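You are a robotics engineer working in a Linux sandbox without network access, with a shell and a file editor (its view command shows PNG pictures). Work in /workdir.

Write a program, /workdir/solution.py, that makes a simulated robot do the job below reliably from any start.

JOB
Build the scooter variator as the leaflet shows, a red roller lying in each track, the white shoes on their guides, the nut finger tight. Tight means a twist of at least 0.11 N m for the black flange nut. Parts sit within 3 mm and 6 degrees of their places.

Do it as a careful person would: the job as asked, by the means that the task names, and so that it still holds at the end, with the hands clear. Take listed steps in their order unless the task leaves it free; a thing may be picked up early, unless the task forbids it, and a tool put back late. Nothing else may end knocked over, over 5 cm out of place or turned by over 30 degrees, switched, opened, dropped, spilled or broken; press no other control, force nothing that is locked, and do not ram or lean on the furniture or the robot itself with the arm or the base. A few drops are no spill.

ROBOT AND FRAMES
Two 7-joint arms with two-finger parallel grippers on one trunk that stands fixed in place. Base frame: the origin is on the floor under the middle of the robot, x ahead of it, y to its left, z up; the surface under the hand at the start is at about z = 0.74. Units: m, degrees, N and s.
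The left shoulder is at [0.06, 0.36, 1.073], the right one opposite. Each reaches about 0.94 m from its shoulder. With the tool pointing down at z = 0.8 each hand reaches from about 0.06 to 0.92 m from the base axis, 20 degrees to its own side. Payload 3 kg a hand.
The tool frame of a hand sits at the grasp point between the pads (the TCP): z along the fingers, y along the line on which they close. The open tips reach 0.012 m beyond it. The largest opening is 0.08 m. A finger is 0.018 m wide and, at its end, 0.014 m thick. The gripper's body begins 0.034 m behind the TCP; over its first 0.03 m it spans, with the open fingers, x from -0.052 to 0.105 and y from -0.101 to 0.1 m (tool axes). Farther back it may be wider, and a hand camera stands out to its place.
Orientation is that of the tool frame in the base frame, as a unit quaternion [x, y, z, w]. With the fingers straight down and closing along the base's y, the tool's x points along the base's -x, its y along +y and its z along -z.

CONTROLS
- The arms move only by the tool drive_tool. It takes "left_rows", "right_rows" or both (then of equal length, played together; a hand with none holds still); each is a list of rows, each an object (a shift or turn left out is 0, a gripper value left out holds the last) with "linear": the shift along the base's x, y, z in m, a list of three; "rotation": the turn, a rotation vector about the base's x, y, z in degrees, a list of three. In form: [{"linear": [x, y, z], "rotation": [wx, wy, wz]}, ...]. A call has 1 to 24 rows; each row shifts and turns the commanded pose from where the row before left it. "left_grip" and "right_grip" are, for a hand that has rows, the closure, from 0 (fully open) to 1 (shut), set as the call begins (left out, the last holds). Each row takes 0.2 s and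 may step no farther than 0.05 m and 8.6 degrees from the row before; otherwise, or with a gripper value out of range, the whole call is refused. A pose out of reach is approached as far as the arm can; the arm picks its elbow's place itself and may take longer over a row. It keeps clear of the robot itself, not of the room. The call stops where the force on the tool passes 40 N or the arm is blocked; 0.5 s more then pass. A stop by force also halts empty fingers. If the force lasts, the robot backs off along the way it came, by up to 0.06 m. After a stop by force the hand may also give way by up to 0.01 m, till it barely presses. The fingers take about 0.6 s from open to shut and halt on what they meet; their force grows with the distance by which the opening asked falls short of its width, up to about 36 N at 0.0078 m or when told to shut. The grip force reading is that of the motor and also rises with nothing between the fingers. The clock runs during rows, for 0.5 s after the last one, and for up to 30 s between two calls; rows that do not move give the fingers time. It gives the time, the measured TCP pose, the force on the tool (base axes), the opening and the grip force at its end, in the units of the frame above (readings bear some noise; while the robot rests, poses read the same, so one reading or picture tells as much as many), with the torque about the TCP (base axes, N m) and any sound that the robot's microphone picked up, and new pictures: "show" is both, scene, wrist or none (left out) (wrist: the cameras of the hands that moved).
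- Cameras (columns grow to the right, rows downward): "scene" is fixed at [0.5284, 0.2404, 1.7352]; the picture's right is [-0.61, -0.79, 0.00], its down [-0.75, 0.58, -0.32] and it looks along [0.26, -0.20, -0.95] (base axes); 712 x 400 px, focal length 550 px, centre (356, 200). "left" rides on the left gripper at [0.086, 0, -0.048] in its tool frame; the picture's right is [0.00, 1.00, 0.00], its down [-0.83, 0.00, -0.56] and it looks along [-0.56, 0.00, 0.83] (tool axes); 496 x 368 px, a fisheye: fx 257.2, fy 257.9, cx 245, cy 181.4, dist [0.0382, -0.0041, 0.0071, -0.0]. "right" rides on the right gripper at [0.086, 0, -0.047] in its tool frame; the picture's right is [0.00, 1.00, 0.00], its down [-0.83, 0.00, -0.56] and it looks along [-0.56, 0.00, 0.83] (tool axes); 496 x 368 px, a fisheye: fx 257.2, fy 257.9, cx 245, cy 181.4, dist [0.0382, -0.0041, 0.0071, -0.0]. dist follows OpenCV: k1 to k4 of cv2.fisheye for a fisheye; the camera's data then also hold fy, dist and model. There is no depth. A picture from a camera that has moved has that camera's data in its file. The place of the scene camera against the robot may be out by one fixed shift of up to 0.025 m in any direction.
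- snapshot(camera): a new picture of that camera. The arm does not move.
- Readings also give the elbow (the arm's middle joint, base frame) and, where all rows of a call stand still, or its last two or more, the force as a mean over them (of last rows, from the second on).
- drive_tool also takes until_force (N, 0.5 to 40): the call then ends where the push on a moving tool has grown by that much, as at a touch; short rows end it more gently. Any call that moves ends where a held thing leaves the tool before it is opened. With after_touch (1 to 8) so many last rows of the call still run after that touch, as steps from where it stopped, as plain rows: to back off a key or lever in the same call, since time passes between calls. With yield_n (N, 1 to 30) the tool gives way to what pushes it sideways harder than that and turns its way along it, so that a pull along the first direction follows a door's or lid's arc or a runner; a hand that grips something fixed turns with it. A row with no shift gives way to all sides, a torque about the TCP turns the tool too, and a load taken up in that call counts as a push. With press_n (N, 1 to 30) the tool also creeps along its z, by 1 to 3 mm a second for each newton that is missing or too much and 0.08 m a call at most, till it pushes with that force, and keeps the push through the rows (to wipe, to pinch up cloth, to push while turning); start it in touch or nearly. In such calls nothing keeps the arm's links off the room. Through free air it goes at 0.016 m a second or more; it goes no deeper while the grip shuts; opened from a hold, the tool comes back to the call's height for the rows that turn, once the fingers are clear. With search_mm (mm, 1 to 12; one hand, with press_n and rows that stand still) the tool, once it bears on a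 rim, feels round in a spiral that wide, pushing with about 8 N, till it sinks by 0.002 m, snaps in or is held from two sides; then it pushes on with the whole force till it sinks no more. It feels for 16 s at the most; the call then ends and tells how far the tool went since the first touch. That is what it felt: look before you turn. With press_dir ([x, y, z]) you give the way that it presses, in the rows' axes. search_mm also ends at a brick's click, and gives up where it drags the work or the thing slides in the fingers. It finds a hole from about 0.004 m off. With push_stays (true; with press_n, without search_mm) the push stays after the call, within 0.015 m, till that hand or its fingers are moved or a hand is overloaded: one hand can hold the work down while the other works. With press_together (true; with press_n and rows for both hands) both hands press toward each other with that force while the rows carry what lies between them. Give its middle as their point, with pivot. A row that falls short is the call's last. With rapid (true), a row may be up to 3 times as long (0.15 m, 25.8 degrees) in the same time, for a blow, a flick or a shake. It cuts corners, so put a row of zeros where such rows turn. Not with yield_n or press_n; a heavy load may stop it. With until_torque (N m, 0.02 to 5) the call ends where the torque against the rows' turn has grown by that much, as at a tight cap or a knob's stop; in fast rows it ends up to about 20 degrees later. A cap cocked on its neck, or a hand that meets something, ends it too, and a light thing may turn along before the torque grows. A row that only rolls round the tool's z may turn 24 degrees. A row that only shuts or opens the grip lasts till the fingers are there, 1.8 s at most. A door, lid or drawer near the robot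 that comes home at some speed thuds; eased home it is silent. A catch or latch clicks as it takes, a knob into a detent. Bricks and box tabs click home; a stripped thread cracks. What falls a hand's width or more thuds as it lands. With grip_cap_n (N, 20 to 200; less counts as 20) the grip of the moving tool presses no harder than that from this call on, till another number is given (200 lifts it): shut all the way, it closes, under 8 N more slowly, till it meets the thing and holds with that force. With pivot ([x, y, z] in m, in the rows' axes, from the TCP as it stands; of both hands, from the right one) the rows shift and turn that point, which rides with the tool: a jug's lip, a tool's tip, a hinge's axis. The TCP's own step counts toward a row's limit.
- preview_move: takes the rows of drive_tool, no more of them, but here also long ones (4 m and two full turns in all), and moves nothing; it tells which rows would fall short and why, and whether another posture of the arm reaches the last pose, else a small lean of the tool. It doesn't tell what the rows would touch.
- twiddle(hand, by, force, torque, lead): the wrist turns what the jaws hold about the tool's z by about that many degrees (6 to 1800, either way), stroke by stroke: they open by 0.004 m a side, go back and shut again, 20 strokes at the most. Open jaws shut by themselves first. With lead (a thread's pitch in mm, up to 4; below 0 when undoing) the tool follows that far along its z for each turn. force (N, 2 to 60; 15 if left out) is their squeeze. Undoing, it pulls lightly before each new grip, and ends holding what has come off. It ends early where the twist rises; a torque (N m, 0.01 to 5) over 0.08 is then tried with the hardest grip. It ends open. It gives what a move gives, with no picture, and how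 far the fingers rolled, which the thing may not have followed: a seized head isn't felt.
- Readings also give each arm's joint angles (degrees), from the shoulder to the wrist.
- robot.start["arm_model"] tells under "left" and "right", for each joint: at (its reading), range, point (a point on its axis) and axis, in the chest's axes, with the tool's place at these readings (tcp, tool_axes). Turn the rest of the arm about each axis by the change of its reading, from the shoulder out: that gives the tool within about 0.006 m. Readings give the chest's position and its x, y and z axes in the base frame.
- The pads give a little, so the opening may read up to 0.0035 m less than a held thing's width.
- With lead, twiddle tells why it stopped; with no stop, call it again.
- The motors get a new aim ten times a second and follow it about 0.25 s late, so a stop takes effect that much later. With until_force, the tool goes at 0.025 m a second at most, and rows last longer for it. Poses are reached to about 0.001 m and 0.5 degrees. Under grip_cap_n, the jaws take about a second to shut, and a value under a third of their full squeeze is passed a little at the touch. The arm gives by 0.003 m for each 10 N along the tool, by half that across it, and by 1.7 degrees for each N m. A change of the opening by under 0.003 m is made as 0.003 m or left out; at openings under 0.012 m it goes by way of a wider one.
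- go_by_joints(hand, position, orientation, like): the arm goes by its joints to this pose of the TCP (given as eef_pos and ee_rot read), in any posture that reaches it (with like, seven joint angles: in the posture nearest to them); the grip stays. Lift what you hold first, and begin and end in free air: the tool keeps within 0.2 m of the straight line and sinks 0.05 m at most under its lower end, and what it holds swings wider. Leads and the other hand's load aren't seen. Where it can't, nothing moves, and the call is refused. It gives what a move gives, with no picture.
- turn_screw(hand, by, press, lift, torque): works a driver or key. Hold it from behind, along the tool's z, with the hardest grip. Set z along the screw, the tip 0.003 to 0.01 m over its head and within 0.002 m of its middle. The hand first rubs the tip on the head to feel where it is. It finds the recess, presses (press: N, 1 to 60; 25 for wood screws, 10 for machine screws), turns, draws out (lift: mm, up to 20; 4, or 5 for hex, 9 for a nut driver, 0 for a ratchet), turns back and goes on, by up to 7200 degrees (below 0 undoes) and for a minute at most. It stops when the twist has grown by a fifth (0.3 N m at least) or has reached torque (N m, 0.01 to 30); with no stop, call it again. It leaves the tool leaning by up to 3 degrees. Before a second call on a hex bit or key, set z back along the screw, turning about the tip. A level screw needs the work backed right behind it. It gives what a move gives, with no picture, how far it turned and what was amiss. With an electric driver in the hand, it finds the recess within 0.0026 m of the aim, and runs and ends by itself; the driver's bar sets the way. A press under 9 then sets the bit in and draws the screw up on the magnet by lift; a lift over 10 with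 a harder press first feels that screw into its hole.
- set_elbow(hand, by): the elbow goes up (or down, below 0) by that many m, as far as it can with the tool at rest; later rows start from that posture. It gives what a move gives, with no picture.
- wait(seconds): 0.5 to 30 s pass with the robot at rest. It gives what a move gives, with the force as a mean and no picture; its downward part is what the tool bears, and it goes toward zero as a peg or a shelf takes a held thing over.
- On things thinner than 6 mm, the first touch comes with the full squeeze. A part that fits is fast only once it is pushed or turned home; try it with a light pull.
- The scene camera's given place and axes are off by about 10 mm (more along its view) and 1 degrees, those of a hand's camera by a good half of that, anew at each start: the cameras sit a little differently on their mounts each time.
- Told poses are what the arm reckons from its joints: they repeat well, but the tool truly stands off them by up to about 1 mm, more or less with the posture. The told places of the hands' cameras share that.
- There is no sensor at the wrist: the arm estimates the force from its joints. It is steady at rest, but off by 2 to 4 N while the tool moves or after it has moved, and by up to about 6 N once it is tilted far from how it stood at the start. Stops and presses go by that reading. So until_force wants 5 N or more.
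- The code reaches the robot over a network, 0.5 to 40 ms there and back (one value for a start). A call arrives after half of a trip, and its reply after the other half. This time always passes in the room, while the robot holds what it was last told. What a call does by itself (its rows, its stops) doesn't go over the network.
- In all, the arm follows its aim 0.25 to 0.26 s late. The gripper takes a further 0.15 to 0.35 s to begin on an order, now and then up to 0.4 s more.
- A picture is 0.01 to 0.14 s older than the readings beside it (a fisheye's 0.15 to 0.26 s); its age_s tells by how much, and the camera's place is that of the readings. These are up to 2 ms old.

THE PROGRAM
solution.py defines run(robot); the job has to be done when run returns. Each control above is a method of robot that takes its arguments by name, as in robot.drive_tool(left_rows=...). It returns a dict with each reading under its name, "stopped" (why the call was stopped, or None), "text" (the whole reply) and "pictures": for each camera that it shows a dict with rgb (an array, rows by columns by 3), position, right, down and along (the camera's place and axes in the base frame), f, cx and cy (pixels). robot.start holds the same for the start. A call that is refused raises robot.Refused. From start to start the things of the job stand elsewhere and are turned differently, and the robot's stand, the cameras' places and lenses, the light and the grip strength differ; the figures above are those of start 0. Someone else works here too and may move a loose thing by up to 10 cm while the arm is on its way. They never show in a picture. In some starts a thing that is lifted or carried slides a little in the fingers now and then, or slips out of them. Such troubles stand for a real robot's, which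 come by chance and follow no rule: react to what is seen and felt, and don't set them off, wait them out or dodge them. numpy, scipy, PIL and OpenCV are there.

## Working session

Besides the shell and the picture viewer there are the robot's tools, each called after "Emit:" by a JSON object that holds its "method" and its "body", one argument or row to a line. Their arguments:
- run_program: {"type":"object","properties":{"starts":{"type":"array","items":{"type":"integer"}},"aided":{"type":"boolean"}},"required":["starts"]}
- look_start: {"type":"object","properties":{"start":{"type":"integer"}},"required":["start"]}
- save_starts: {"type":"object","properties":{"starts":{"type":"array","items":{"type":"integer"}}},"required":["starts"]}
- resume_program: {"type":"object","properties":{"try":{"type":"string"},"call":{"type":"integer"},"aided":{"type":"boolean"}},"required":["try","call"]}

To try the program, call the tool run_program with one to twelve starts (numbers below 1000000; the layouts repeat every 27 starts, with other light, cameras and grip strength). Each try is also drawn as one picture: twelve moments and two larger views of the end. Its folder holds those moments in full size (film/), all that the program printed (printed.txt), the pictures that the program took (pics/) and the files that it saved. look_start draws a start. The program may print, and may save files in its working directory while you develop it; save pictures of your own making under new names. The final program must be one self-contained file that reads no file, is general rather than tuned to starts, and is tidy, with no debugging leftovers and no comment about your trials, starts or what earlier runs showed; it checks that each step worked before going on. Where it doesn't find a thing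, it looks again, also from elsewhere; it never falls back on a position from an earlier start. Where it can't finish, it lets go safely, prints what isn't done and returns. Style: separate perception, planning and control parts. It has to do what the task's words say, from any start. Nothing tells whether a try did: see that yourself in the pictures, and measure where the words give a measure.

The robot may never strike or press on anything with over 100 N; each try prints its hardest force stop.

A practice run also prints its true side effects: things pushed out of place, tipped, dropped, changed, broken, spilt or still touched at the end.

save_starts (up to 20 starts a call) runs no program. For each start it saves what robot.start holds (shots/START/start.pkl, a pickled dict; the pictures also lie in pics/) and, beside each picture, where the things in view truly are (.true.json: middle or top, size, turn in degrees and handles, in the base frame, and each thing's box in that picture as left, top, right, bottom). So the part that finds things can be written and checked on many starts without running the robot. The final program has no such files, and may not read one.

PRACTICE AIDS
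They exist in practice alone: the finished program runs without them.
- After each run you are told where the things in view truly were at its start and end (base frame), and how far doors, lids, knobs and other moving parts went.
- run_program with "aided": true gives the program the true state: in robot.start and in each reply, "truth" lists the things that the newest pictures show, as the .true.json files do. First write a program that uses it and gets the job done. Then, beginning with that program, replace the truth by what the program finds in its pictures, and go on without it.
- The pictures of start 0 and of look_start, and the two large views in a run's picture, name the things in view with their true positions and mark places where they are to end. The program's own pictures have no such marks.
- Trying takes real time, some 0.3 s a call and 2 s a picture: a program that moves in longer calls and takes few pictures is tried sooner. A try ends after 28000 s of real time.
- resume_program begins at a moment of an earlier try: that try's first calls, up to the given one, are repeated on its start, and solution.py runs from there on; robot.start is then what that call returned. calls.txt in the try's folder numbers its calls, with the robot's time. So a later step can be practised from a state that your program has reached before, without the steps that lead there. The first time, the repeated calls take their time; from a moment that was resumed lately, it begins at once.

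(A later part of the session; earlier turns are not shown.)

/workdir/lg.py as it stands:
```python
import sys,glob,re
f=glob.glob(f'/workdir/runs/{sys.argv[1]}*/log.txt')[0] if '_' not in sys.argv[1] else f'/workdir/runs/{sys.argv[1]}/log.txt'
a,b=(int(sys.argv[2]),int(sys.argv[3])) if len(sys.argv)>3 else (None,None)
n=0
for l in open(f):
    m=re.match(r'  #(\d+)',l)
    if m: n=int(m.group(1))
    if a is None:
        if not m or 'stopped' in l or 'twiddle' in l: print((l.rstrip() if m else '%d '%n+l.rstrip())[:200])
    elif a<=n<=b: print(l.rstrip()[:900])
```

View /workdir/tmp/a.png

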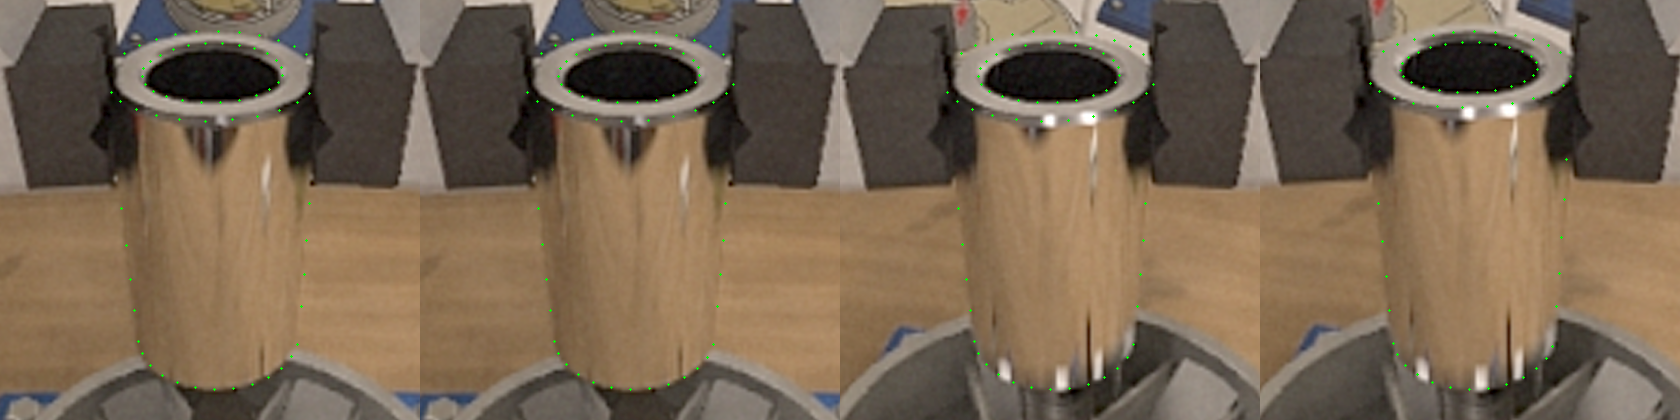

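```bash
cd /workdir; for s in 3 4; do python lg.py 020_start$s | grep -E "in hand|seen|til_force=7|search" | grep -v "seen roller" | cut -c1-110; done
```

```text
41  seen sleeve 0 681.4 0.6 761.3 0.62 true -1.4 -1.6 -0.3 yaw -67
48  in hand 0.3 0.1 0.0 / -0.1 0.1 0.0 0.60 true 2.3 -0.8 0.2 yaw 53
50  in hand -3.4 -0.1 1.2 / 0.1 1.8 0.0 0.78 true -1.1 0.0 1.0 yaw 53
184  seen ramp plate 0 830.8 -164.9 743.2 0.66 true 0.2 0.9 3.8 yaw -87
198  seen ramp plate 0 627.3 -50.6 743.0 0.77 true -1.3 -0.4 4.0 yaw -85
204  in hand -1.0 0.1 0.1 / -0.0 0.2 -0.2 0.67 true 0.3 -0.2 4.5 yaw 30
206  in hand -0.1 -0.0 0.1 / -0.0 0.1 -0.1 0.66 true 0.0 -0.0 4.4 yaw 31
209  in hand -0.1 0.0 0.1 / -0.0 -0.1 -0.1 0.74 true -0.7 0.1 5.2 yaw 30
221  seen shoe 0 575.4 -40.5 750.3 0.78 true -2.4 -0.5 -1.3 yaw -13
227  in hand -2.0 -0.1 -0.2 / 0.0 0.5 -0.1 0.81 true -1.1 -0.9 -0.4 yaw 0
229  in hand -0.0 -0.0 -0.0 / 0.0 -0.0 -0.1 0.82 true -1.4 -1.2 -0.9 yaw 0
  #232 l 6 til_force=7 | 827.8 60.1 830.6 F -0.2 -0.7 -1.0 w17.2 stopped in row 3 (left hand): the force on th
  #233 l 2 press_n=10 search_mm=2 | 825.4 60.8 812.7 F 2.3 -1.6 1.9 w17.2 stopped in row 2 (left hand): it san
241  seen shoe 0 657.8 -161.1 750.4 0.83 true -1.8 -0.9 -1.4 yaw 1
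247  in hand -2.0 -0.1 0.0 / -0.1 0.4 -0.1 0.85 true 0.0 -1.0 -1.4 yaw 121
249  in hand -0.0 -0.0 -0.0 / -0.0 -0.0 -0.1 0.91 true -0.4 -1.4 -1.0 yaw 121
260  seen shoe 0 699.8 -232.0 750.4 0.90 true 0.2 0.0 -1.4 yaw -10
274  seen shoe 0 629.5 -164.1 750.3 0.86 true -2.5 0.1 -1.3 yaw 0
281  in hand -1.9 -0.0 -0.1 / 0.0 0.1 -0.0 0.89 true -0.9 0.8 -1.1 yaw -120
283  in hand -0.2 0.0 -0.0 / 0.0 -0.0 -0.1 0.88 true -1.1 0.4 -0.9 yaw -120
  #285 l 6 til_force=7 | 764.7 23.8 812.0 F -0.6 0.4 1.8 w17.2 stopped in row 6 (left hand): the force on the 
297  seen nut 0 915.9 -199.0 746.3 0.71 true 0.1 0.0 -0.3 yaw -82
312  seen nut 0 692.6 -83.4 746.3 0.77 true -1.6 -0.6 -0.3 yaw -89
319  in hand 0.1 0.0 0.0 / 0.0 0.0 -0.0 0.61 true 2.2 0.0 0.2 yaw 89
321  in hand -3.9 -0.0 1.0 / -0.0 -0.4 0.0 0.86 true -1.6 -0.0 1.6 yaw 89
  #323 l 4 til_force=7 | 782.2 60.0 833.2 F 1.8 -0.3 1.2 w16.4 stopped in row 4 (left hand): the force on the 
41  seen sleeve 0 616.7 35.3 761.7 0.64 true -0.7 -1.3 -0.7 yaw -83
47  in hand -0.8 -0.0 -0.0 / 0.0 -0.2 0.0 0.65 true 0.8 0.6 -0.9 yaw 67
49  in hand 0.0 -0.0 0.0 / 0.0 -0.1 0.0 0.59 true 0.4 0.3 -1.0 yaw 68
  #51 l 15 til_force=7 | 784.5 59.8 845.7 F 1.2 0.5 -0.8 w23.4 stopped in row 6 (left hand): the force on the 
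  #52 l 2 press_n=10 search_mm=2 | 783.7 60.1 798.4 F 1.0 0.6 1.1 w23.4 stopped in row 2 (left hand): it sank 
194  seen ramp plate 0 868.4 -152.0 743.6 0.64 true 0.6 -0.0 3.4 yaw -75
207  seen ramp plate 0 626.6 -18.9 743.6 0.70 true -0.6 -1.1 3.4 yaw -60
213  in hand 0.2 0.1 0.0 / -0.1 0.4 0.6 0.55 true 0.6 0.4 3.7 yaw 29
215  in hand -1.4 0.0 0.9 / -0.1 -0.3 -0.0 0.63 true -1.2 0.3 4.6 yaw 30
218  in hand 0.1 0.0 -0.0 / 0.0 0.0 0.1 0.72 true -0.8 0.2 5.3 yaw 30
  #220 l 5 til_force=7 | 785.4 60.0 821.7 F 1.2 -0.5 -1.7 w23.7 stopped in row 4 (left hand): the force on the
  #221 l 2 press_n=10 search_mm=2 | 784.8 60.3 812.6 F 2.1 0.0 0.1 w23.7 stopped in row 2 (left hand): it sank
231  seen shoe 0 656.4 -117.0 750.8 0.77 true -0.4 -1.0 -1.8 yaw 26
237  in hand -0.3 -0.1 0.0 / 0.0 0.1 0.0 0.84 true -1.1 -0.7 -1.7 yaw 0
239  in hand -0.0 0.0 0.0 / -0.0 0.0 0.1 0.76 true -0.9 -1.1 -1.6 yaw 0
  #241 l 6 til_force=7 | 825.7 60.5 814.7 F 1.2 1.4 1.9 w17.4 stopped in row 6 (left hand): the force on the t
251  seen shoe 0 741.3 -63.6 750.8 0.81 true -1.3 0.6 -1.8 yaw 2
265  seen shoe 0 689.8 -65.9 750.8 0.79 true -0.8 -1.1 -1.8 yaw -1
271  in hand 0.1 -0.1 0.0 / 0.0 0.2 -0.1 0.89 true 0.8 -1.1 -2.5 yaw 120
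273  in hand -0.1 -0.0 -0.0 / 0.0 0.1 0.0 0.86 true 0.5 -0.9 -1.4 yaw 120
  #275 l 6 til_force=7 | 765.5 94.6 810.8 F 2.7 -2.5 3.3 w17.4 stopped in row 6 (left hand): the force on the 
303  seen shoe 0 624.9 -273.2 750.7 0.88 true 0.1 -0.8 -1.7 yaw 10
317  seen shoe 0 610.0 -179.8 750.8 0.84 true -1.0 -1.2 -1.8 yaw -1
324  in hand -0.0 -0.2 0.0 / 0.0 0.1 -0.1 0.82 true -0.1 0.5 -1.9 yaw -120
326  in hand -0.0 0.0 0.0 / 0.0 0.1 -0.1 0.84 true -0.0 1.3 -1.8 yaw -120
  #329 l 6 til_force=7 | 765.8 25.8 818.1 F 0.0 -1.1 1.3 w17.4 stopped in row 6 (left hand): the force on the 
  #330 l 2 press_n=10 search_mm=2 | 764.7 26.1 817.8 F 4.7 -1.5 -1.0 w17.4 stopped in row 2 (left hand): it sa
  #331 l 3 til_force=7 | 765.2 26.1 818.0 F 3.1 -1.0 0.6 w17.4 stopped in row 3 (left hand): the force on the 
  #332 l 2 press_n=10 search_mm=2 | 764.5 23.9 810.8 F 1.4 0.9 2.6 w17.4 stopped in row 2 (left hand): it sank
343  seen nut 0 761.3 -312.5 746.7 0.79 true 0.7 0.5 -0.7 yaw -68
357  seen nut 0 627.4 -163.1 746.8 0.74 true -0.4 -0.9 -0.8 yaw -60
365  in hand 0.8 -0.1 0.0 / 0.0 0.1 -0.0 0.80 true 0.5 0.6 -0.4 yaw 150
367  in hand 0.1 0.0 0.0 / 0.0 0.2 0.0 0.77 true 0.4 0.4 -0.5 yaw 150
  #370 l 3 til_force=7 | 784.9 60.1 832.4 F 2.5 -0.8 2.8 w16.4 stopped in row 3 (left hand): the force on the 
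```

```bash
cd /workdir; ls; wc -l src/*.py; cat build.py
```

```text
__pycache__
build.py
cfg.txt
crop.py
dev.py
devlib.py
edge.py
fitfix.py
fitparts.py
geo.py
hook1.py
hook2.py
hook3.py
lg.py
mont.py
pics
runs
shots
show.py
solution.py
src
src_v1
src_v2
start0
t1.py
t10.py
t11.py
t12.py
t13.py
t14.py
t15.py
t16.py
t17.py
t18.py
t19.py
t2.py
t3.py
t4.py
t5.py
t6.py
t7.py
t8.py
t9.py
tmp
  162 src/a_geometry.py
  204 src/b_models.py
  273 src/c_vision.py
  290 src/d_parts.py
  361 src/e_plan.py
  114 src/f_control.py
  327 src/g_task.py
   92 src/z_debug.py
 1823 total
import glob,sys
s=''.join(open(f).read() for f in sorted(glob.glob('/workdir/src/[a-g]_*.py')))
if len(sys.argv)>1:
    open('/workdir/cfg.txt','w').write(sys.argv[1]); s+=open('/workdir/src/z_debug.py').read()
compile(s,'solution.py','exec'); open('/workdir/solution.py','w').write(s); print(len(s.splitlines()),'lines')
```

```bash
cd /workdir; cat src/a_geometry.py src/b_models.py
```

```text
"""Builds the scooter variator: sleeve, six rollers, ramp plate, three guide shoes, flange nut.

The right hand brings far parts within reach of the left hand, which does the assembly.
Lengths are in mm, angles in degrees, forces in N; a pose is a 4 x 4 matrix.
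"""
import copy
import functools
import itertools

import cv2
import numpy as np
from numpy.lib.stride_tricks import sliding_window_view
from scipy.spatial.transform import Rotation

# ======================================================================================
# Geometry
# ======================================================================================

UP = np.array([0.0, 0.0, 1.0])


def pose(position=(0, 0, 0), rotation=None):
    result = np.eye(4)
    result[:3, 3] = position
    if rotation is not None:
        result[:3, :3] = rotation
    return result


def turn(vector):
    """Rotation matrix of a rotation vector."""
    return cv2.Rodrigues(np.radians(np.asarray(vector, float)))[0]


def turn_vector(rotation):
    return Rotation.from_matrix(rotation[:3, :3]).as_rotvec(degrees=True)


def spin(yaw):
    return turn([0, 0, yaw])


def heading(yaw):
    return spin(yaw)[:, 0]


def bearing(vector):
    vector = np.asarray(vector)
    return np.degrees(np.arctan2(vector[..., 1], vector[..., 0]))


def wrap(angle, period=360):
    return (angle + period / 2) % period - period / 2


def angle_between(a, b):
    return np.degrees(np.arctan2(np.linalg.norm(np.cross(a, b)), np.dot(a, b)))


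def turn_onto(a, b):
    """The shortest rotation that takes direction a to direction b."""
    axis = np.cross(a, b)
    return turn(axis / (np.linalg.norm(axis) + 1e-12) * angle_between(a, b))


def invert(frame):
    return pose(-frame[:3, 3] @ frame[:3, :3], frame[:3, :3].T)


def apply(frame, points):
    """Points carried into a frame, or into each of a stack of frames."""
    origin = frame[:3, 3] if frame.ndim == 2 else frame[..., None, :3, 3]
    return np.asarray(points, float) @ np.swapaxes(frame[..., :3, :3], -1, -2) + origin


def shifted(frame, offset):
    result = frame.copy()
    result[..., :3, 3] += offset
    return result


def nudged(frame, step):
    """The frame shifted by step[:3] and turned about its own origin by step[3:], in outer axes."""
    return pose(frame[:3, 3] + step[:3], turn(step[3:6]) @ frame[:3, :3])


def gap(a, b):
    """Level distance between two points."""
    return float(np.hypot(a[0] - b[0], a[1] - b[1]))


class Shape:
    """A rigid body: points along its edges, and the boxes and tubes that hide what lies behind."""

    def __init__(self):
        self.points = np.zeros((0, 3))
        self.tangents = np.zeros((0, 3))
        self.boxes, self.tubes, self.outlines = [], [], []

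    def add(self, points, tangents):
        self.points = np.vstack([self.points, points])
        self.tangents = np.vstack([self.tangents, tangents])

    def line(self, start, end, count, yaw=0):
        start, end = spin(yaw) @ start, spin(yaw) @ end
        along = (np.arange(count)[:, None] + 1) / (count + 1)
        self.add(start + (end - start) * along, np.tile((end - start) / np.linalg.norm(end - start), (count, 1)))

    def loop(self, corners, z, count):
        for a, b in zip(corners, corners[1:] + corners[:1]):
            self.line((*a, z), (*b, z), count)

    def arc(self, radius, z, count, first=0, last=360):
        a = np.radians(first + (last - first) * (np.arange(count) + 0.5) / count)
        self.add(np.c_[radius * np.cos(a), radius * np.sin(a), np.full(count, z)],
                 np.c_[-np.sin(a), np.cos(a), np.zeros(count)])

    def box(self, a, b, yaw=0):
        self.boxes.append((np.minimum(a, b), np.maximum(a, b), spin(yaw)))

    def tube(self, inner, outer, bottom, top, outline=0):
        self.tubes.append((inner, outer, bottom, top))
        if outline:
            self.outlines.append((outer, np.linspace(bottom, top, outline + 2)[1:-1]))

    def edges(self, eye):
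        """Edge points and their tangents, with the outlines of round sides as seen from eye."""
        points, tangents = [self.points], [self.tangents]
        for radius, heights in self.outlines:
            spread = np.degrees(np.arccos(min(1.0, radius / (gap(eye, (0, 0)) + 1e-9))))
            for side in (-1, 1):
                points.append(radius * heading(bearing(eye) + side * spread) + heights[:, None] * UP)
                tangents.append(np.tile(UP, (len(heights), 1)))
        return np.vstack(points), np.vstack(tangents)

    def solids(self):
        """The corner points of each box and tube."""
        for low, high, axes in self.boxes:
            yield np.array(list(itertools.product(*zip(low, high)))) @ axes.T
        for _, outer, bottom, top in self.tubes:
            yield np.array([outer * heading(yaw) + z * UP for yaw in range(0, 360, 15) for z in (bottom, top)])

    def hides(self, points, eye, skin=0.25):
        rays = eye - points + 1e-7
        rays /= np.linalg.norm(rays, axis=1, keepdims=True)
        hidden = np.zeros(len(points), bool)
        for low, high, axes in self.boxes:
            origin, ray = points @ axes, rays @ axes + 1e-12
            a, b = (low - origin) / ray, (high - origin) / ray
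            hidden |= np.maximum(a, b).min(1) - np.maximum(np.minimum(a, b).max(1), 0) > skin
        level = (rays[:, :2] ** 2).sum(1)
        closest = -(points[:, :2] * rays[:, :2]).sum(1) / level
        for inner, outer, bottom, top in self.tubes:
            a, b = (bottom - points[:, 2]) / rays[:, 2], (top - points[:, 2]) / rays[:, 2]
            enter, leave = np.maximum(np.minimum(a, b), 0), np.maximum(a, b)
            inside = []
            for radius in (outer - 0.02, inner):
                half = np.sqrt(np.maximum(closest ** 2 - ((points[:, :2] ** 2).sum(1) - radius ** 2) / level, 0))
                inside.append(np.maximum(np.minimum(closest + half, leave) - np.maximum(closest - half, enter), 0))
            hidden |= inside[0] - inside[1] > skin
        return hidden


# ======================================================================================
# Models of the fixture, the parts and the fingers
# ======================================================================================

TRACKS = (30, 90, 150, 210, 270, 330)
GUIDES = (0, 120, 240)
BASE_HALF, BASE_TOP = 69.9, 10.0
RIM_TOP, PLATE_TOP, GUIDE_TOP, SHAFT_TOP = 48.9, 57.0, 65.8, 82.0
FINGER_TIP = 12.0


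def base_shape():
    shape = Shape()
    corners = [(BASE_HALF * a, BASE_HALF * b) for a, b in ((1, 1), (-1, 1), (-1, -1), (1, -1))]
    shape.loop(corners, BASE_TOP, 16)
    shape.loop(corners, 0.5, 16)
    shape.box((-BASE_HALF, -BASE_HALF, 0), (BASE_HALF, BASE_HALF, BASE_TOP))
    shape.tube(47.55, 51.45, 20, RIM_TOP)
    shape.tube(0, 52, 15, 25)
    shape.arc(51.45, RIM_TOP, 70)
    shape.arc(47.55, RIM_TOP, 70)
    shape.tube(0, 7.5, 20, SHAFT_TOP - 3)
    return shape


def pulley_shape():
    shape = Shape()
    shape.tube(47.55, 51.45, 20, RIM_TOP)
    shape.arc(51.45, RIM_TOP, 70)
    shape.arc(47.55, RIM_TOP, 70)
    shape.tube(12.9, 16.9, 20, 45.1)
    shape.arc(16.9, 45.1, 30)
    shape.arc(12.9, 45.1, 30)
    shape.tube(0, 7.5, 43, 62, outline=4)
    shape.tube(0, 5.9, 62, SHAFT_TOP, outline=6)
    shape.arc(5.7, SHAFT_TOP, 12)
    for yaw, side in itertools.product(TRACKS, (-1, 1)):
        for y in (8.8, 10.6):
            shape.line((18, side * y, 41.7), (46, side * y, 41.7), 5, yaw)
        shape.box((15, side * 8.8, 20), (46, side * 10.6, 41.7), yaw)
    for yaw in GUIDES:
        shape.box((40, -2, 20), (51, 2, GUIDE_TOP), yaw)
        for y in (-2, 2):
            shape.line((40, y, GUIDE_TOP), (51, y, GUIDE_TOP), 4, yaw)
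            for x in (40, 51):
                shape.line((x, y, RIM_TOP), (x, y, GUIDE_TOP), 5, yaw)
    return shape


def fixture_shape(base_yaw):
    """Pulley and base as one, in the pulley's frame."""
    shape = pulley_shape()
    for yaw, z in itertools.product(base_yaw + np.arange(0, 360, 90), (0.5, BASE_TOP)):
        shape.line((BASE_HALF, -BASE_HALF, z), (BASE_HALF, BASE_HALF, z), 16, yaw)
    shape.box((-BASE_HALF, -BASE_HALF, 0), (BASE_HALF, BASE_HALF, BASE_TOP), base_yaw)
    for yaw in base_yaw + np.arange(0, 360, 90):
        shape.box((50, 50, 0), (66, 66, BASE_TOP + 7), yaw)
    shape.tube(0, 52, 15, 25)
    return shape


def sleeve_shape():
    shape = Shape()
    shape.tube(7.9, 11.9, -20.6, 20.6, outline=6)
    for z in (-20.6, 20.6):
        shape.arc(11.9, z, 28)
        shape.arc(7.9, z, 24)
    return shape


def roller_shape():
    shape = Shape()
    shape.tube(0, 8.95, -6.85, 6.85, outline=7)
    for z in (-6.85, 6.85):
        shape.arc(8.95, z, 24)
        shape.arc(5.5, z, 8)
    return shape


def plate_shape():
    shape = Shape()
    for yaw in GUIDES:
        for z in (0, 3):
            shape.arc(46, z, 22, yaw + 9, yaw + 111)
            shape.line((34.1, -6.3, z), (34.1, 6.3, z), 5, yaw)
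            for y in (-6.3, 6.3):
                shape.line((34.1, y, z), (45.5, y, z), 5, yaw)
        for y in (-1, 1):
            shape.box((30, 6.3 * y, 0), (44, 14 * y, 3), yaw)
        for k in range(7):
            shape.box((20, -6.3, 0), (45.5, 6.3, 3), yaw + 18 + 14 * k)
    shape.tube(7.8, 34.1, 0, 3)
    shape.tube(7.8, 11.9, 3, 15, outline=4)
    shape.arc(11.9, 15, 20)
    shape.arc(7.8, 15, 20)
    shape.arc(11.9, 3, 20)
    return shape


def shoe_shape():
    shape = Shape()
    shape.loop([(8, 9), (-8, 9), (-8, -9), (8, -9), (8, -2.4), (-0.6, -2.4), (-0.6, 2.4), (8, 2.4)], 17.8, 5)
    for y in (-1, 1):
        shape.box((-8, 2.4 * y, 6.7), (8, 9 * y, 17.8))
        shape.box((-5.5, 2.4 * y, 0), (8, 5.7 * y, 6.7))
        shape.line((8, 2.4 * y, 0), (8, 2.4 * y, 17.8), 6)
        shape.line((-8, 9 * y, 6.7), (8, 9 * y, 6.7), 5)
        shape.line((-5.5, 5.7 * y, 0), (8, 5.7 * y, 0), 3)
        for x in (-8, 8):
            shape.line((x, 9 * y, 6.7), (x, 9 * y, 17.8), 4)
        for x in (-5.5, 8):
            shape.line((x, 5.7 * y, 0), (x, 5.7 * y, 6.7), 2)
    shape.line((-8, -9, 6.7), (-8, 9, 6.7), 5)
    shape.line((-5.5, -5.7, 0), (-5.5, 5.7, 0), 3)
    shape.box((-8, -9, 6.7), (-0.6, 9, 17.8))
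    shape.box((-5.5, -5.7, 0), (-0.6, 5.7, 6.7))
    return shape


def nut_shape():
    """The corners of the hexagon lie on the x axis, so that two flats face along y."""
    shape = Shape()
    corners = [tuple(9.76 * heading(yaw)[:2]) for yaw in range(0, 360, 60)]
    shape.loop(corners, 12.9, 5)
    shape.loop(corners, 1.8, 3)
    for corner in corners:
        shape.line((*corner, 1.8), (*corner, 12.9), 3)
    for yaw in (0, 60, 120):
        shape.box((-4.88, -8.45, 1), (4.88, 8.45, 12.9), yaw)
    shape.tube(0, 11.9, 0, 1.8)
    shape.arc(6.2, 12.9, 20)
    shape.arc(11.9, 1.8, 20)
    shape.arc(11.9, 0, 24)
    shape.arc(6.2, 0, 16)
    return shape


def pad_shape(opening):
    """The edges of both finger pads that the hand's own camera sees, in the tool frame."""
    shape = Shape()
    front, back, half = 10.2, -5.35, 8.5
    for side in (-1, 1):
        def corner(x, y, z):
            return x, side * (opening / 2 + y), z
        shape.line(corner(half, 1, front), corner(half, 9.4, front), 7)
        shape.line(corner(half, 9.4, front), corner(half, 9.5, back), 10)
        shape.line(corner(half, 8, back), corner(-half, 8, back), 6)
        shape.line(corner(-half, 1, back), corner(-half, 9, back), 6)
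        shape.line(corner(half, 14.35, front), corner(half, 14.45, back), 6)
    return shape


def finger_shape(opening):
    """Boxes that enclose both fingers, in the tool frame."""
    shape = Shape()
    for side in (-1, 1):
        for x, inner, outer, back, front in ((9.5, -0.4, 16, -6, 12.8), (10.5, 7, 24, -16, -5), (12, 12, 31, -45, -14)):
            shape.box((-x, side * (opening / 2 + inner), back), (x, side * (opening / 2 + outer), front))
    return shape


class Kind:
    """A kind of part.

    tint is its colour class, middle the height of its middle in its own frame, radius its largest
    level radius, period its symmetry about its own z (0: round, and alike at both ends).
    rests lists how it can lie on a level top, the usual way first: (turn vector, height of its
    origin, symmetry of the heading); basin is the lean from which it safely drops onto one of them.
    pinches lists how it can be held, the way for fitting first: (closing directions, width, height
    of the point between the pads)."""

    def __init__(self, name, count, shape, tint, middle, radius, period, basin, rests, pinches):
        self.name, self.count, self.shape, self.tint = name, count, shape, tint
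        self.middle, self.radius, self.period, self.basin = middle * UP, radius, period, basin
        self.rests = [(pose((0, 0, height), turn(vector)), symmetry) for vector, height, symmetry in rests]
        self.pinches = pinches

    def equal(self, yaw, flipped=False):
        """The nearest turn, in the part's own frame, that leaves it looking the same."""
        step = self.period or 1
        return pose(rotation=spin(step * round(yaw / step)) @ turn((180 * (flipped and not self.period), 0, 0)))

    def quarter_turns(self, rest):
        """How often a part that lies this way has to be turned over to lie the usual way."""
        return round(angle_between(self.rests[rest][0][2, :3], self.rests[0][0][2, :3]) / 90)


BASE, PULLEY = base_shape(), pulley_shape()
RADIAL, AXIAL = [heading(yaw) for yaw in range(0, 360, 10)], [UP, -UP]
SLEEVE = Kind("sleeve", 1, sleeve_shape(), "grey", 0, 12, 0, 8,
              [((0, 0, 0), 21, 0), ((0, 90, 0), 12, 180)], [(RADIAL, 24, 0), (AXIAL, 42, 0)])
ROLLER = Kind("roller", 6, roller_shape(), "red", 0, 11.5, 0, 18,
              [((90, 0, 0), 9, 180), ((0, 0, 0), 7, 0)], [(AXIAL, 14, 0), (RADIAL, 18, 0)])
PLATE = Kind("ramp plate", 1, plate_shape(), "gold", 3, 46, 120, 12, [((0, 0, 0), 0, 120)], [(RADIAL, 24, 12.5)])
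SHOE = Kind("shoe", 3, shoe_shape(), "grey", 10, 12, 360, 8,
            [((0, 0, 0), 0, 360), ((180, 0, 0), 17.8, 360), ((0, 90, 0), 8, 360), ((0, -90, 0), 8, 360),
             ((90, 0, 0), 9, 360), ((-90, 0, 0), 9, 360)],
            [(RADIAL[9::18], 18, 11), (RADIAL[::18], 16, 11), (AXIAL, 18, 8.9)])
NUT = Kind("nut", 1, nut_shape(), "grey", 6, 12, 60, 36,
           [((0, 0, 0), 0, 60), ((180, 0, 0), 12.9, 60), ((107.3, 0, 0), 11.9, 360)],
           [(RADIAL[3::6], 17, 11), (RADIAL, 24, 1), (AXIAL, 13, 6.5)])
KINDS = (SLEEVE, ROLLER, PLATE, SHOE, NUT)
RACK_TOP = 8.0
```

```bash
cd /workdir; cat src/c_vision.py
```

```text
# ======================================================================================
# Perception: cameras and the fitting of shapes to pictures
# ======================================================================================

FIXED = 0.01


class Picture:
    """One picture with its lens. 'told' is the camera pose that the robot reports."""

    def __init__(self, data):
        self.rgb = np.ascontiguousarray(data["rgb"])
        self.image = cv2.GaussianBlur(self.rgb.astype(np.float32), (0, 0), 0.6)
        self.focal = np.array([data["f"], data.get("fy", data["f"])], float)
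        self.centre = np.array([data["cx"], data["cy"]], float)
        self.dist = np.array(data["dist"], float) if data.get("model") == "fisheye" else None
        axes = np.array([data["right"], data["down"], data["along"]], float).T
        self.told = pose(np.array(data["position"]) * 1000, Rotation.from_matrix(axes).as_matrix())
        self._field = None

    def _stretch(self, angle):
        return 1 + sum(k * angle ** (2 * i + 2) for i, k in enumerate(self.dist))

    def project(self, points):
        """Pixels of points given in the camera frame."""
        if self.dist is None:
            scale = 1 / np.maximum(points[..., 2], 1e-6)
        else:
            radius = np.hypot(points[..., 0], points[..., 1]) + 1e-9
            angle = np.arctan2(radius, points[..., 2])
            scale = angle * self._stretch(np.minimum(angle, 1.4)) / radius
        return points[..., :2] * scale[..., None] * self.focal + self.centre

    def rays(self, pixels):
        """Directions, in the camera frame, of pixels."""
        flat = (np.asarray(pixels, float) - self.centre) / self.focal
        radius = np.linalg.norm(flat, axis=-1, keepdims=True) + 1e-9
        angle = np.arctan(radius)
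        if self.dist is not None:
            for _ in range(8):
                angle = radius / self._stretch(angle)
        return np.concatenate([flat / radius * np.sin(angle), np.cos(angle)], -1)

    def inside(self, pixels, margin=5):
        return np.all((pixels > margin) & (pixels < np.array(self.rgb.shape[1::-1]) - 1 - margin), -1)

    def from_above(self, camera, centre, half, step):
        """The picture laid onto the level plane through centre, and each cell's place."""
        ticks = np.arange(-half, half + step, step)
        places = np.stack([*np.meshgrid(centre[0] + ticks, centre[1] + ticks, indexing="ij"),
                           np.full((len(ticks),) * 2, centre[2])], -1)
        pixels = self.project(apply(invert(camera), places)).astype(np.float32)
        return cv2.remap(self.image, pixels[..., 0], pixels[..., 1], cv2.INTER_LINEAR), places

    def edge_field(self):
        """Per pixel, the edge direction as a doubled angle; length 1 on a clear edge, 0 off it."""
        if self._field is None:
            image = cv2.GaussianBlur(np.sqrt(self.image + 6) * 20, (0, 0), 0.6)
            gx, gy = (cv2.Sobel(image, cv2.CV_32F, *order, scale=1 / 8) for order in ((1, 0), (0, 1)))
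            xx, yy, xy = (cv2.GaussianBlur(a.mean(-1), (0, 0), 0.6) for a in (gx * gx, gy * gy, gx * gy))
            floor = 4 + 2 * np.median(xx + yy)
            self._field = np.stack([xx - yy, 2 * xy], -1) / (xx + yy + floor)[..., None]
        return self._field

    def nearest_edges(self, pixels, normals, reach):
        """Offset along each normal to the likeliest edge within reach, and how far to trust it."""
        steps = np.arange(-reach - 1.5, reach + 1.51, 0.5)
        across = normals[:, ::-1] * [-1, 1]
        profile = 0
        for side in (-1, 0, 1):
            grid = ((pixels + side * across)[:, None] + steps[:, None] * normals[:, None]).astype(np.float32)
            profile += cv2.remap(self.image, grid[..., 0], grid[..., 1], cv2.INTER_CUBIC,
                                 borderMode=cv2.BORDER_REPLICATE) / 3
        slope = np.sqrt(((profile[:, 2:] - profile[:, :-2]) ** 2).mean(-1))
        before, here, after, steps = slope[:, :-2], slope[:, 1:-1], slope[:, 2:], steps[2:-2]
        merit = ((here >= before) & (here > after)) * np.sqrt(here) * np.exp(-0.5 * (steps / (0.6 * reach)) ** 2)
        best = np.arange(len(pixels)), merit.argmax(1)
        bend = np.minimum(before[best] - 2 * here[best] + after[best], -1e-6)
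        trust = (merit[best] > 0) * np.clip((here[best] - 2) / 6, 0, 1)
        return (trust > 0) * (steps[best[1]] + 0.25 * (before[best] - after[best]) / bend), trust


class Shot(Picture):
    """A hand camera's picture, with the hand's pose and opening, the camera's place on the hand
    and the colour in which it shows the bench."""

    def __init__(self, data, hand, opening, mount=None, wood=None):
        super().__init__(data)
        self.hand, self.opening, self.wood = hand, opening, wood
        self.mount = invert(hand) @ self.told if mount is None else mount
        self.blockers = [(finger_shape(opening), hand)]
        self._red = None

    @property
    def camera(self):
        return self.hand @ self.mount

    def for_kind(self, kind):
        """The shot as it shows this kind of part best: for a red one, blind to grey and to wood."""
        if kind.tint != "red":
            return self
        if self._red is None:
            self._red = copy.copy(self)
            self._red.image = np.clip(self.image @ np.float32([[1.6] * 3, [-3.0] * 3, [1.4] * 3]) + 70, 0, 400)
            self._red._field = None
        return self._red

    def pixels(self, points):
        return self.project(apply(invert(self.camera), points))

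    def on_plane(self, pixels, origin, normal=UP):
        eye, rays = self.camera[:3, 3], self.rays(pixels) @ self.camera[:3, :3].T
        return eye + rays * (((origin - eye) @ normal) / (rays @ normal))[..., None]

    def sees(self, points, own=None):
        """Which of these points lie in the picture with nothing known, but their own shape, in front of them."""
        clear = self.inside(self.pixels(points))
        for shape, frame in self.blockers:
            if shape is not own:
                back = invert(frame)
                clear &= ~shape.hides(apply(back, points), apply(back, self.camera[:3, 3]))
        return clear

    def trace(self, shape, local):
        """The visible edge points of a shape posed in the camera frame, their pixels and normals."""
        eye = invert(local)[:3, 3]
        points, tangents = shape.edges(eye)
        keep = ~shape.hides(points, eye)
        if shape.boxes or shape.tubes:
            keep &= self.sees(apply(self.camera @ local, points), shape)
        points, tangents = points[keep], tangents[keep]
        pixels = self.project(apply(local, points))
        along = self.project(apply(local, points + tangents)) - pixels
        return points, pixels, along[:, ::-1] * [-1, 1] / (np.linalg.norm(along, axis=1, keepdims=True) + 1e-9)

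    def match(self, shape, frame, span=0):
        """How well the shape's edges agree with the picture (0 to 1), at the best shift within
        span pixels, and that shift; None if too little of the shape is in view."""
        _, pixels, normals = self.trace(shape, invert(self.camera) @ frame)
        if len(pixels) < 0.2 * len(shape.points):
            return None, np.zeros(2)
        field = cv2.copyMakeBorder(self.edge_field(), span, span, span, span, cv2.BORDER_CONSTANT)
        columns, rows = np.rint(np.clip(pixels, 0, np.array(self.rgb.shape[1::-1]) - 1)).astype(int).T
        windows = sliding_window_view(field, (2 * span + 1, 2 * span + 1), axis=(0, 1))[rows, columns]
        doubled = np.c_[normals[:, 0] ** 2 - normals[:, 1] ** 2, 2 * normals[:, 0] * normals[:, 1]]
        scores = np.tensordot(doubled.astype(np.float32), windows, 2) / len(pixels)
        row, column = np.unravel_index(scores.argmax(), scores.shape)
        return float(scores.max()), np.array([column - span, row - span], float)


def align(sights, sigma, reaches, start=None):
    """Least-squares fit of shapes to the edges in pictures.

    sights holds (shot, shape, place), where place(x) is the shape's pose in the camera frame.
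    x is drawn toward 0 by its prior spread sigma; reaches are the search widths, in pixels."""
    sigma = np.asarray(sigma, float)
    u = np.zeros(len(sigma)) if start is None else start / sigma
    for reach in reaches:
        slopes, misses, trusts = [np.zeros((0, len(u)))], [np.zeros(0)], [np.zeros(0)]
        for shot, shape, place in sights:
            points, pixels, normals = shot.trace(shape, place(u * sigma))
            if len(points) == 0:
                continue
            offsets, trust = shot.nearest_edges(pixels, normals, reach)
            moved = [shot.project(apply(place((u + step) * sigma), points)) for step in 1e-3 * np.eye(len(u))]
            slopes.append(((np.array(moved) - pixels) * normals).sum(-1).T * 1e3)
            misses.append(offsets)
            trusts.append(trust)
        slope, miss, trust = np.vstack(slopes), np.concatenate(misses), np.concatenate(trusts)
        step = np.zeros(len(u))
        for k in range(12):
            weight = trust / (1 + ((slope @ step - miss) / max(0.6, 0.5 * reach * 0.8 ** k)) ** 2) ** 2
            step = np.linalg.solve(slope.T @ (slope * weight[:, None]) + np.eye(len(u)), slope.T @ (weight * miss) - u)
        u = u + step
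    return u * sigma


def refine(shots, shape, frame, axes, sigma, reaches=(3, 2, 1.5)):
    """The pose of a shape fitted to the shots; sigma is its freedom along and about the given axes."""
    local = invert(axes) @ frame
    sights = [(shot, shape, lambda x, view=invert(shot.camera) @ axes: view @ nudged(np.eye(4), x) @ local)
              for shot in shots]
    return axes @ nudged(np.eye(4), align(sights, sigma, reaches)) @ local


def scan(shot, shape, frames, span, anchor=(0, 0, 0), normal=UP):
    """Each pose slid within its plane to where it suits the shot best: (score, pose), best first."""
    found = []
    for frame in frames:
        score, shift = shot.match(shape, frame, span)
        if score is not None:
            point = apply(frame, anchor)
            found.append((score, shifted(frame, shot.on_plane(shot.pixels(point) + shift, point, normal) - point)))
    return sorted(found, key=lambda item: -item[0])


# ======================================================================================
# Perception: the fixture and the calibration of the hand cameras
# ======================================================================================


def is_blue(image):
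    red, green, blue = np.moveaxis(image, -1, 0)
    return (blue > 1.45 * red + 6) & (blue > 1.1 * green)


def find_base(picture, camera, centre, half):
    """Rough pose of the blue base, found as a square of its size; None if there is none."""
    step = 2.0
    image, places = picture.from_above(camera, centre + BASE_TOP * UP, half, step)
    count, labels, stats, _ = cv2.connectedComponentsWithStats(
        cv2.morphologyEx(is_blue(image).astype(np.uint8), cv2.MORPH_CLOSE, np.ones((3, 3))))
    for label in sorted(range(1, count), key=lambda k: -stats[k, cv2.CC_STAT_AREA])[:4]:
        middle, sides, yaw = cv2.minAreaRect(places[labels == label][:, :2].astype(np.float32))
        if max(abs(side - 2 * BASE_HALF) for side in sides) < 22:
            return pose((*middle, centre[2]), spin(wrap(yaw, 90)))
    return None


def mount_from_pads(shots):
    """The camera's place on the hand, as far as the fingers in its pictures tell it."""
    pads = [pad_shape(shot.opening) for shot in shots]
    nominal, best = shots[0].mount, (-1.0, None)
    for depth in np.arange(-12, 12.1, 2):
        guess = nominal @ pose((0, 0, depth))
        tip = apply(invert(guess), (8, 0, 4))
        shifts, scores = [], []
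        for shot, shape in zip(shots, pads):
            score, shift = shot.match(shape, shot.camera @ invert(guess), 40)
            scores.append(score)
            shifts.append(shift)
        if np.mean(scores) > best[0]:
            seen = shots[0].rays(shots[0].project(tip) + np.median(shifts, 0)) * np.linalg.norm(tip)
            best = np.mean(scores), guess @ pose(tip - seen)
    sights = [(shot, shape, lambda x: invert(nudged(best[1], x))) for shot, shape in zip(shots, pads)]
    return nudged(best[1], align(sights, [4, 4, 4, 0.5, 0.5, 0.5], (4, 3, 2, 1.5)))


def calibrate(shots, fixture):
    """From shots of the bare fixture: the camera's place on the hand, the poses of the base and
    of the pulley, and how well they fit.

    Each shot may stand a little off the pose that the arm reports for it."""
    mount = mount_from_pads(shots)
    for shot in shots:
        shot.mount = mount
    seen = [found[0][1] for found in (scan(shot, BASE, [fixture], 25, (0, 0, 25)) for shot in shots) if found]
    fixture = pose(np.median([frame[:3, 3] for frame in seen], 0), fixture[:3, :3])
    sigma = [3, 3, 3, 1, 1, 1] + [4, 4, 3, 0.15, 0.15, 3] + [0.25, 0.25, 0.25, 0.06, 0.06, 0.06] * len(shots)

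    def fit(frames, reaches, start=None):
        sights = [(shot, pad_shape(shot.opening), lambda x: invert(nudged(mount, x))) for shot in shots]
        for (k, shot), (shape, frame) in itertools.product(enumerate(shots), frames):
            sights.append((shot, shape, lambda x, k=k, hand=shot.hand, frame=frame:
                           invert(nudged(hand, x[12 + 6 * k:]) @ nudged(mount, x)) @ nudged(fixture, x[6:]) @ frame))
        return align(sights, sigma, reaches, start)

    x = fit([(BASE, np.eye(4))], (7, 5, 3, 2))
    for shot in shots:
        shot.mount = nudged(mount, x)
    turns = [pose(rotation=spin(yaw)) for yaw in range(-60, 60, 2)]
    on_base = max(turns, key=lambda t: sum(shot.match(PULLEY, nudged(fixture, x[6:]) @ t, 1)[0] or 0 for shot in shots))
    pulley = nudged(fixture, x[6:]) @ on_base
    pulley = refine(shots, PULLEY, pulley, pulley, [FIXED] * 5 + [2])
    on_base = pose(rotation=spin(bearing((invert(nudged(fixture, x[6:])) @ pulley)[:3, 0])))
    x = fit([(BASE, np.eye(4)), (PULLEY, on_base)], (2, 1.5), x)
    mount, base = nudged(mount, x), nudged(fixture, x[6:])
    for shot in shots:
        shot.mount = mount
    score = np.mean([shot.match(PULLEY, base @ on_base, 2)[0] or 0 for shot in shots])
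    return mount, base, base @ on_base, score
```

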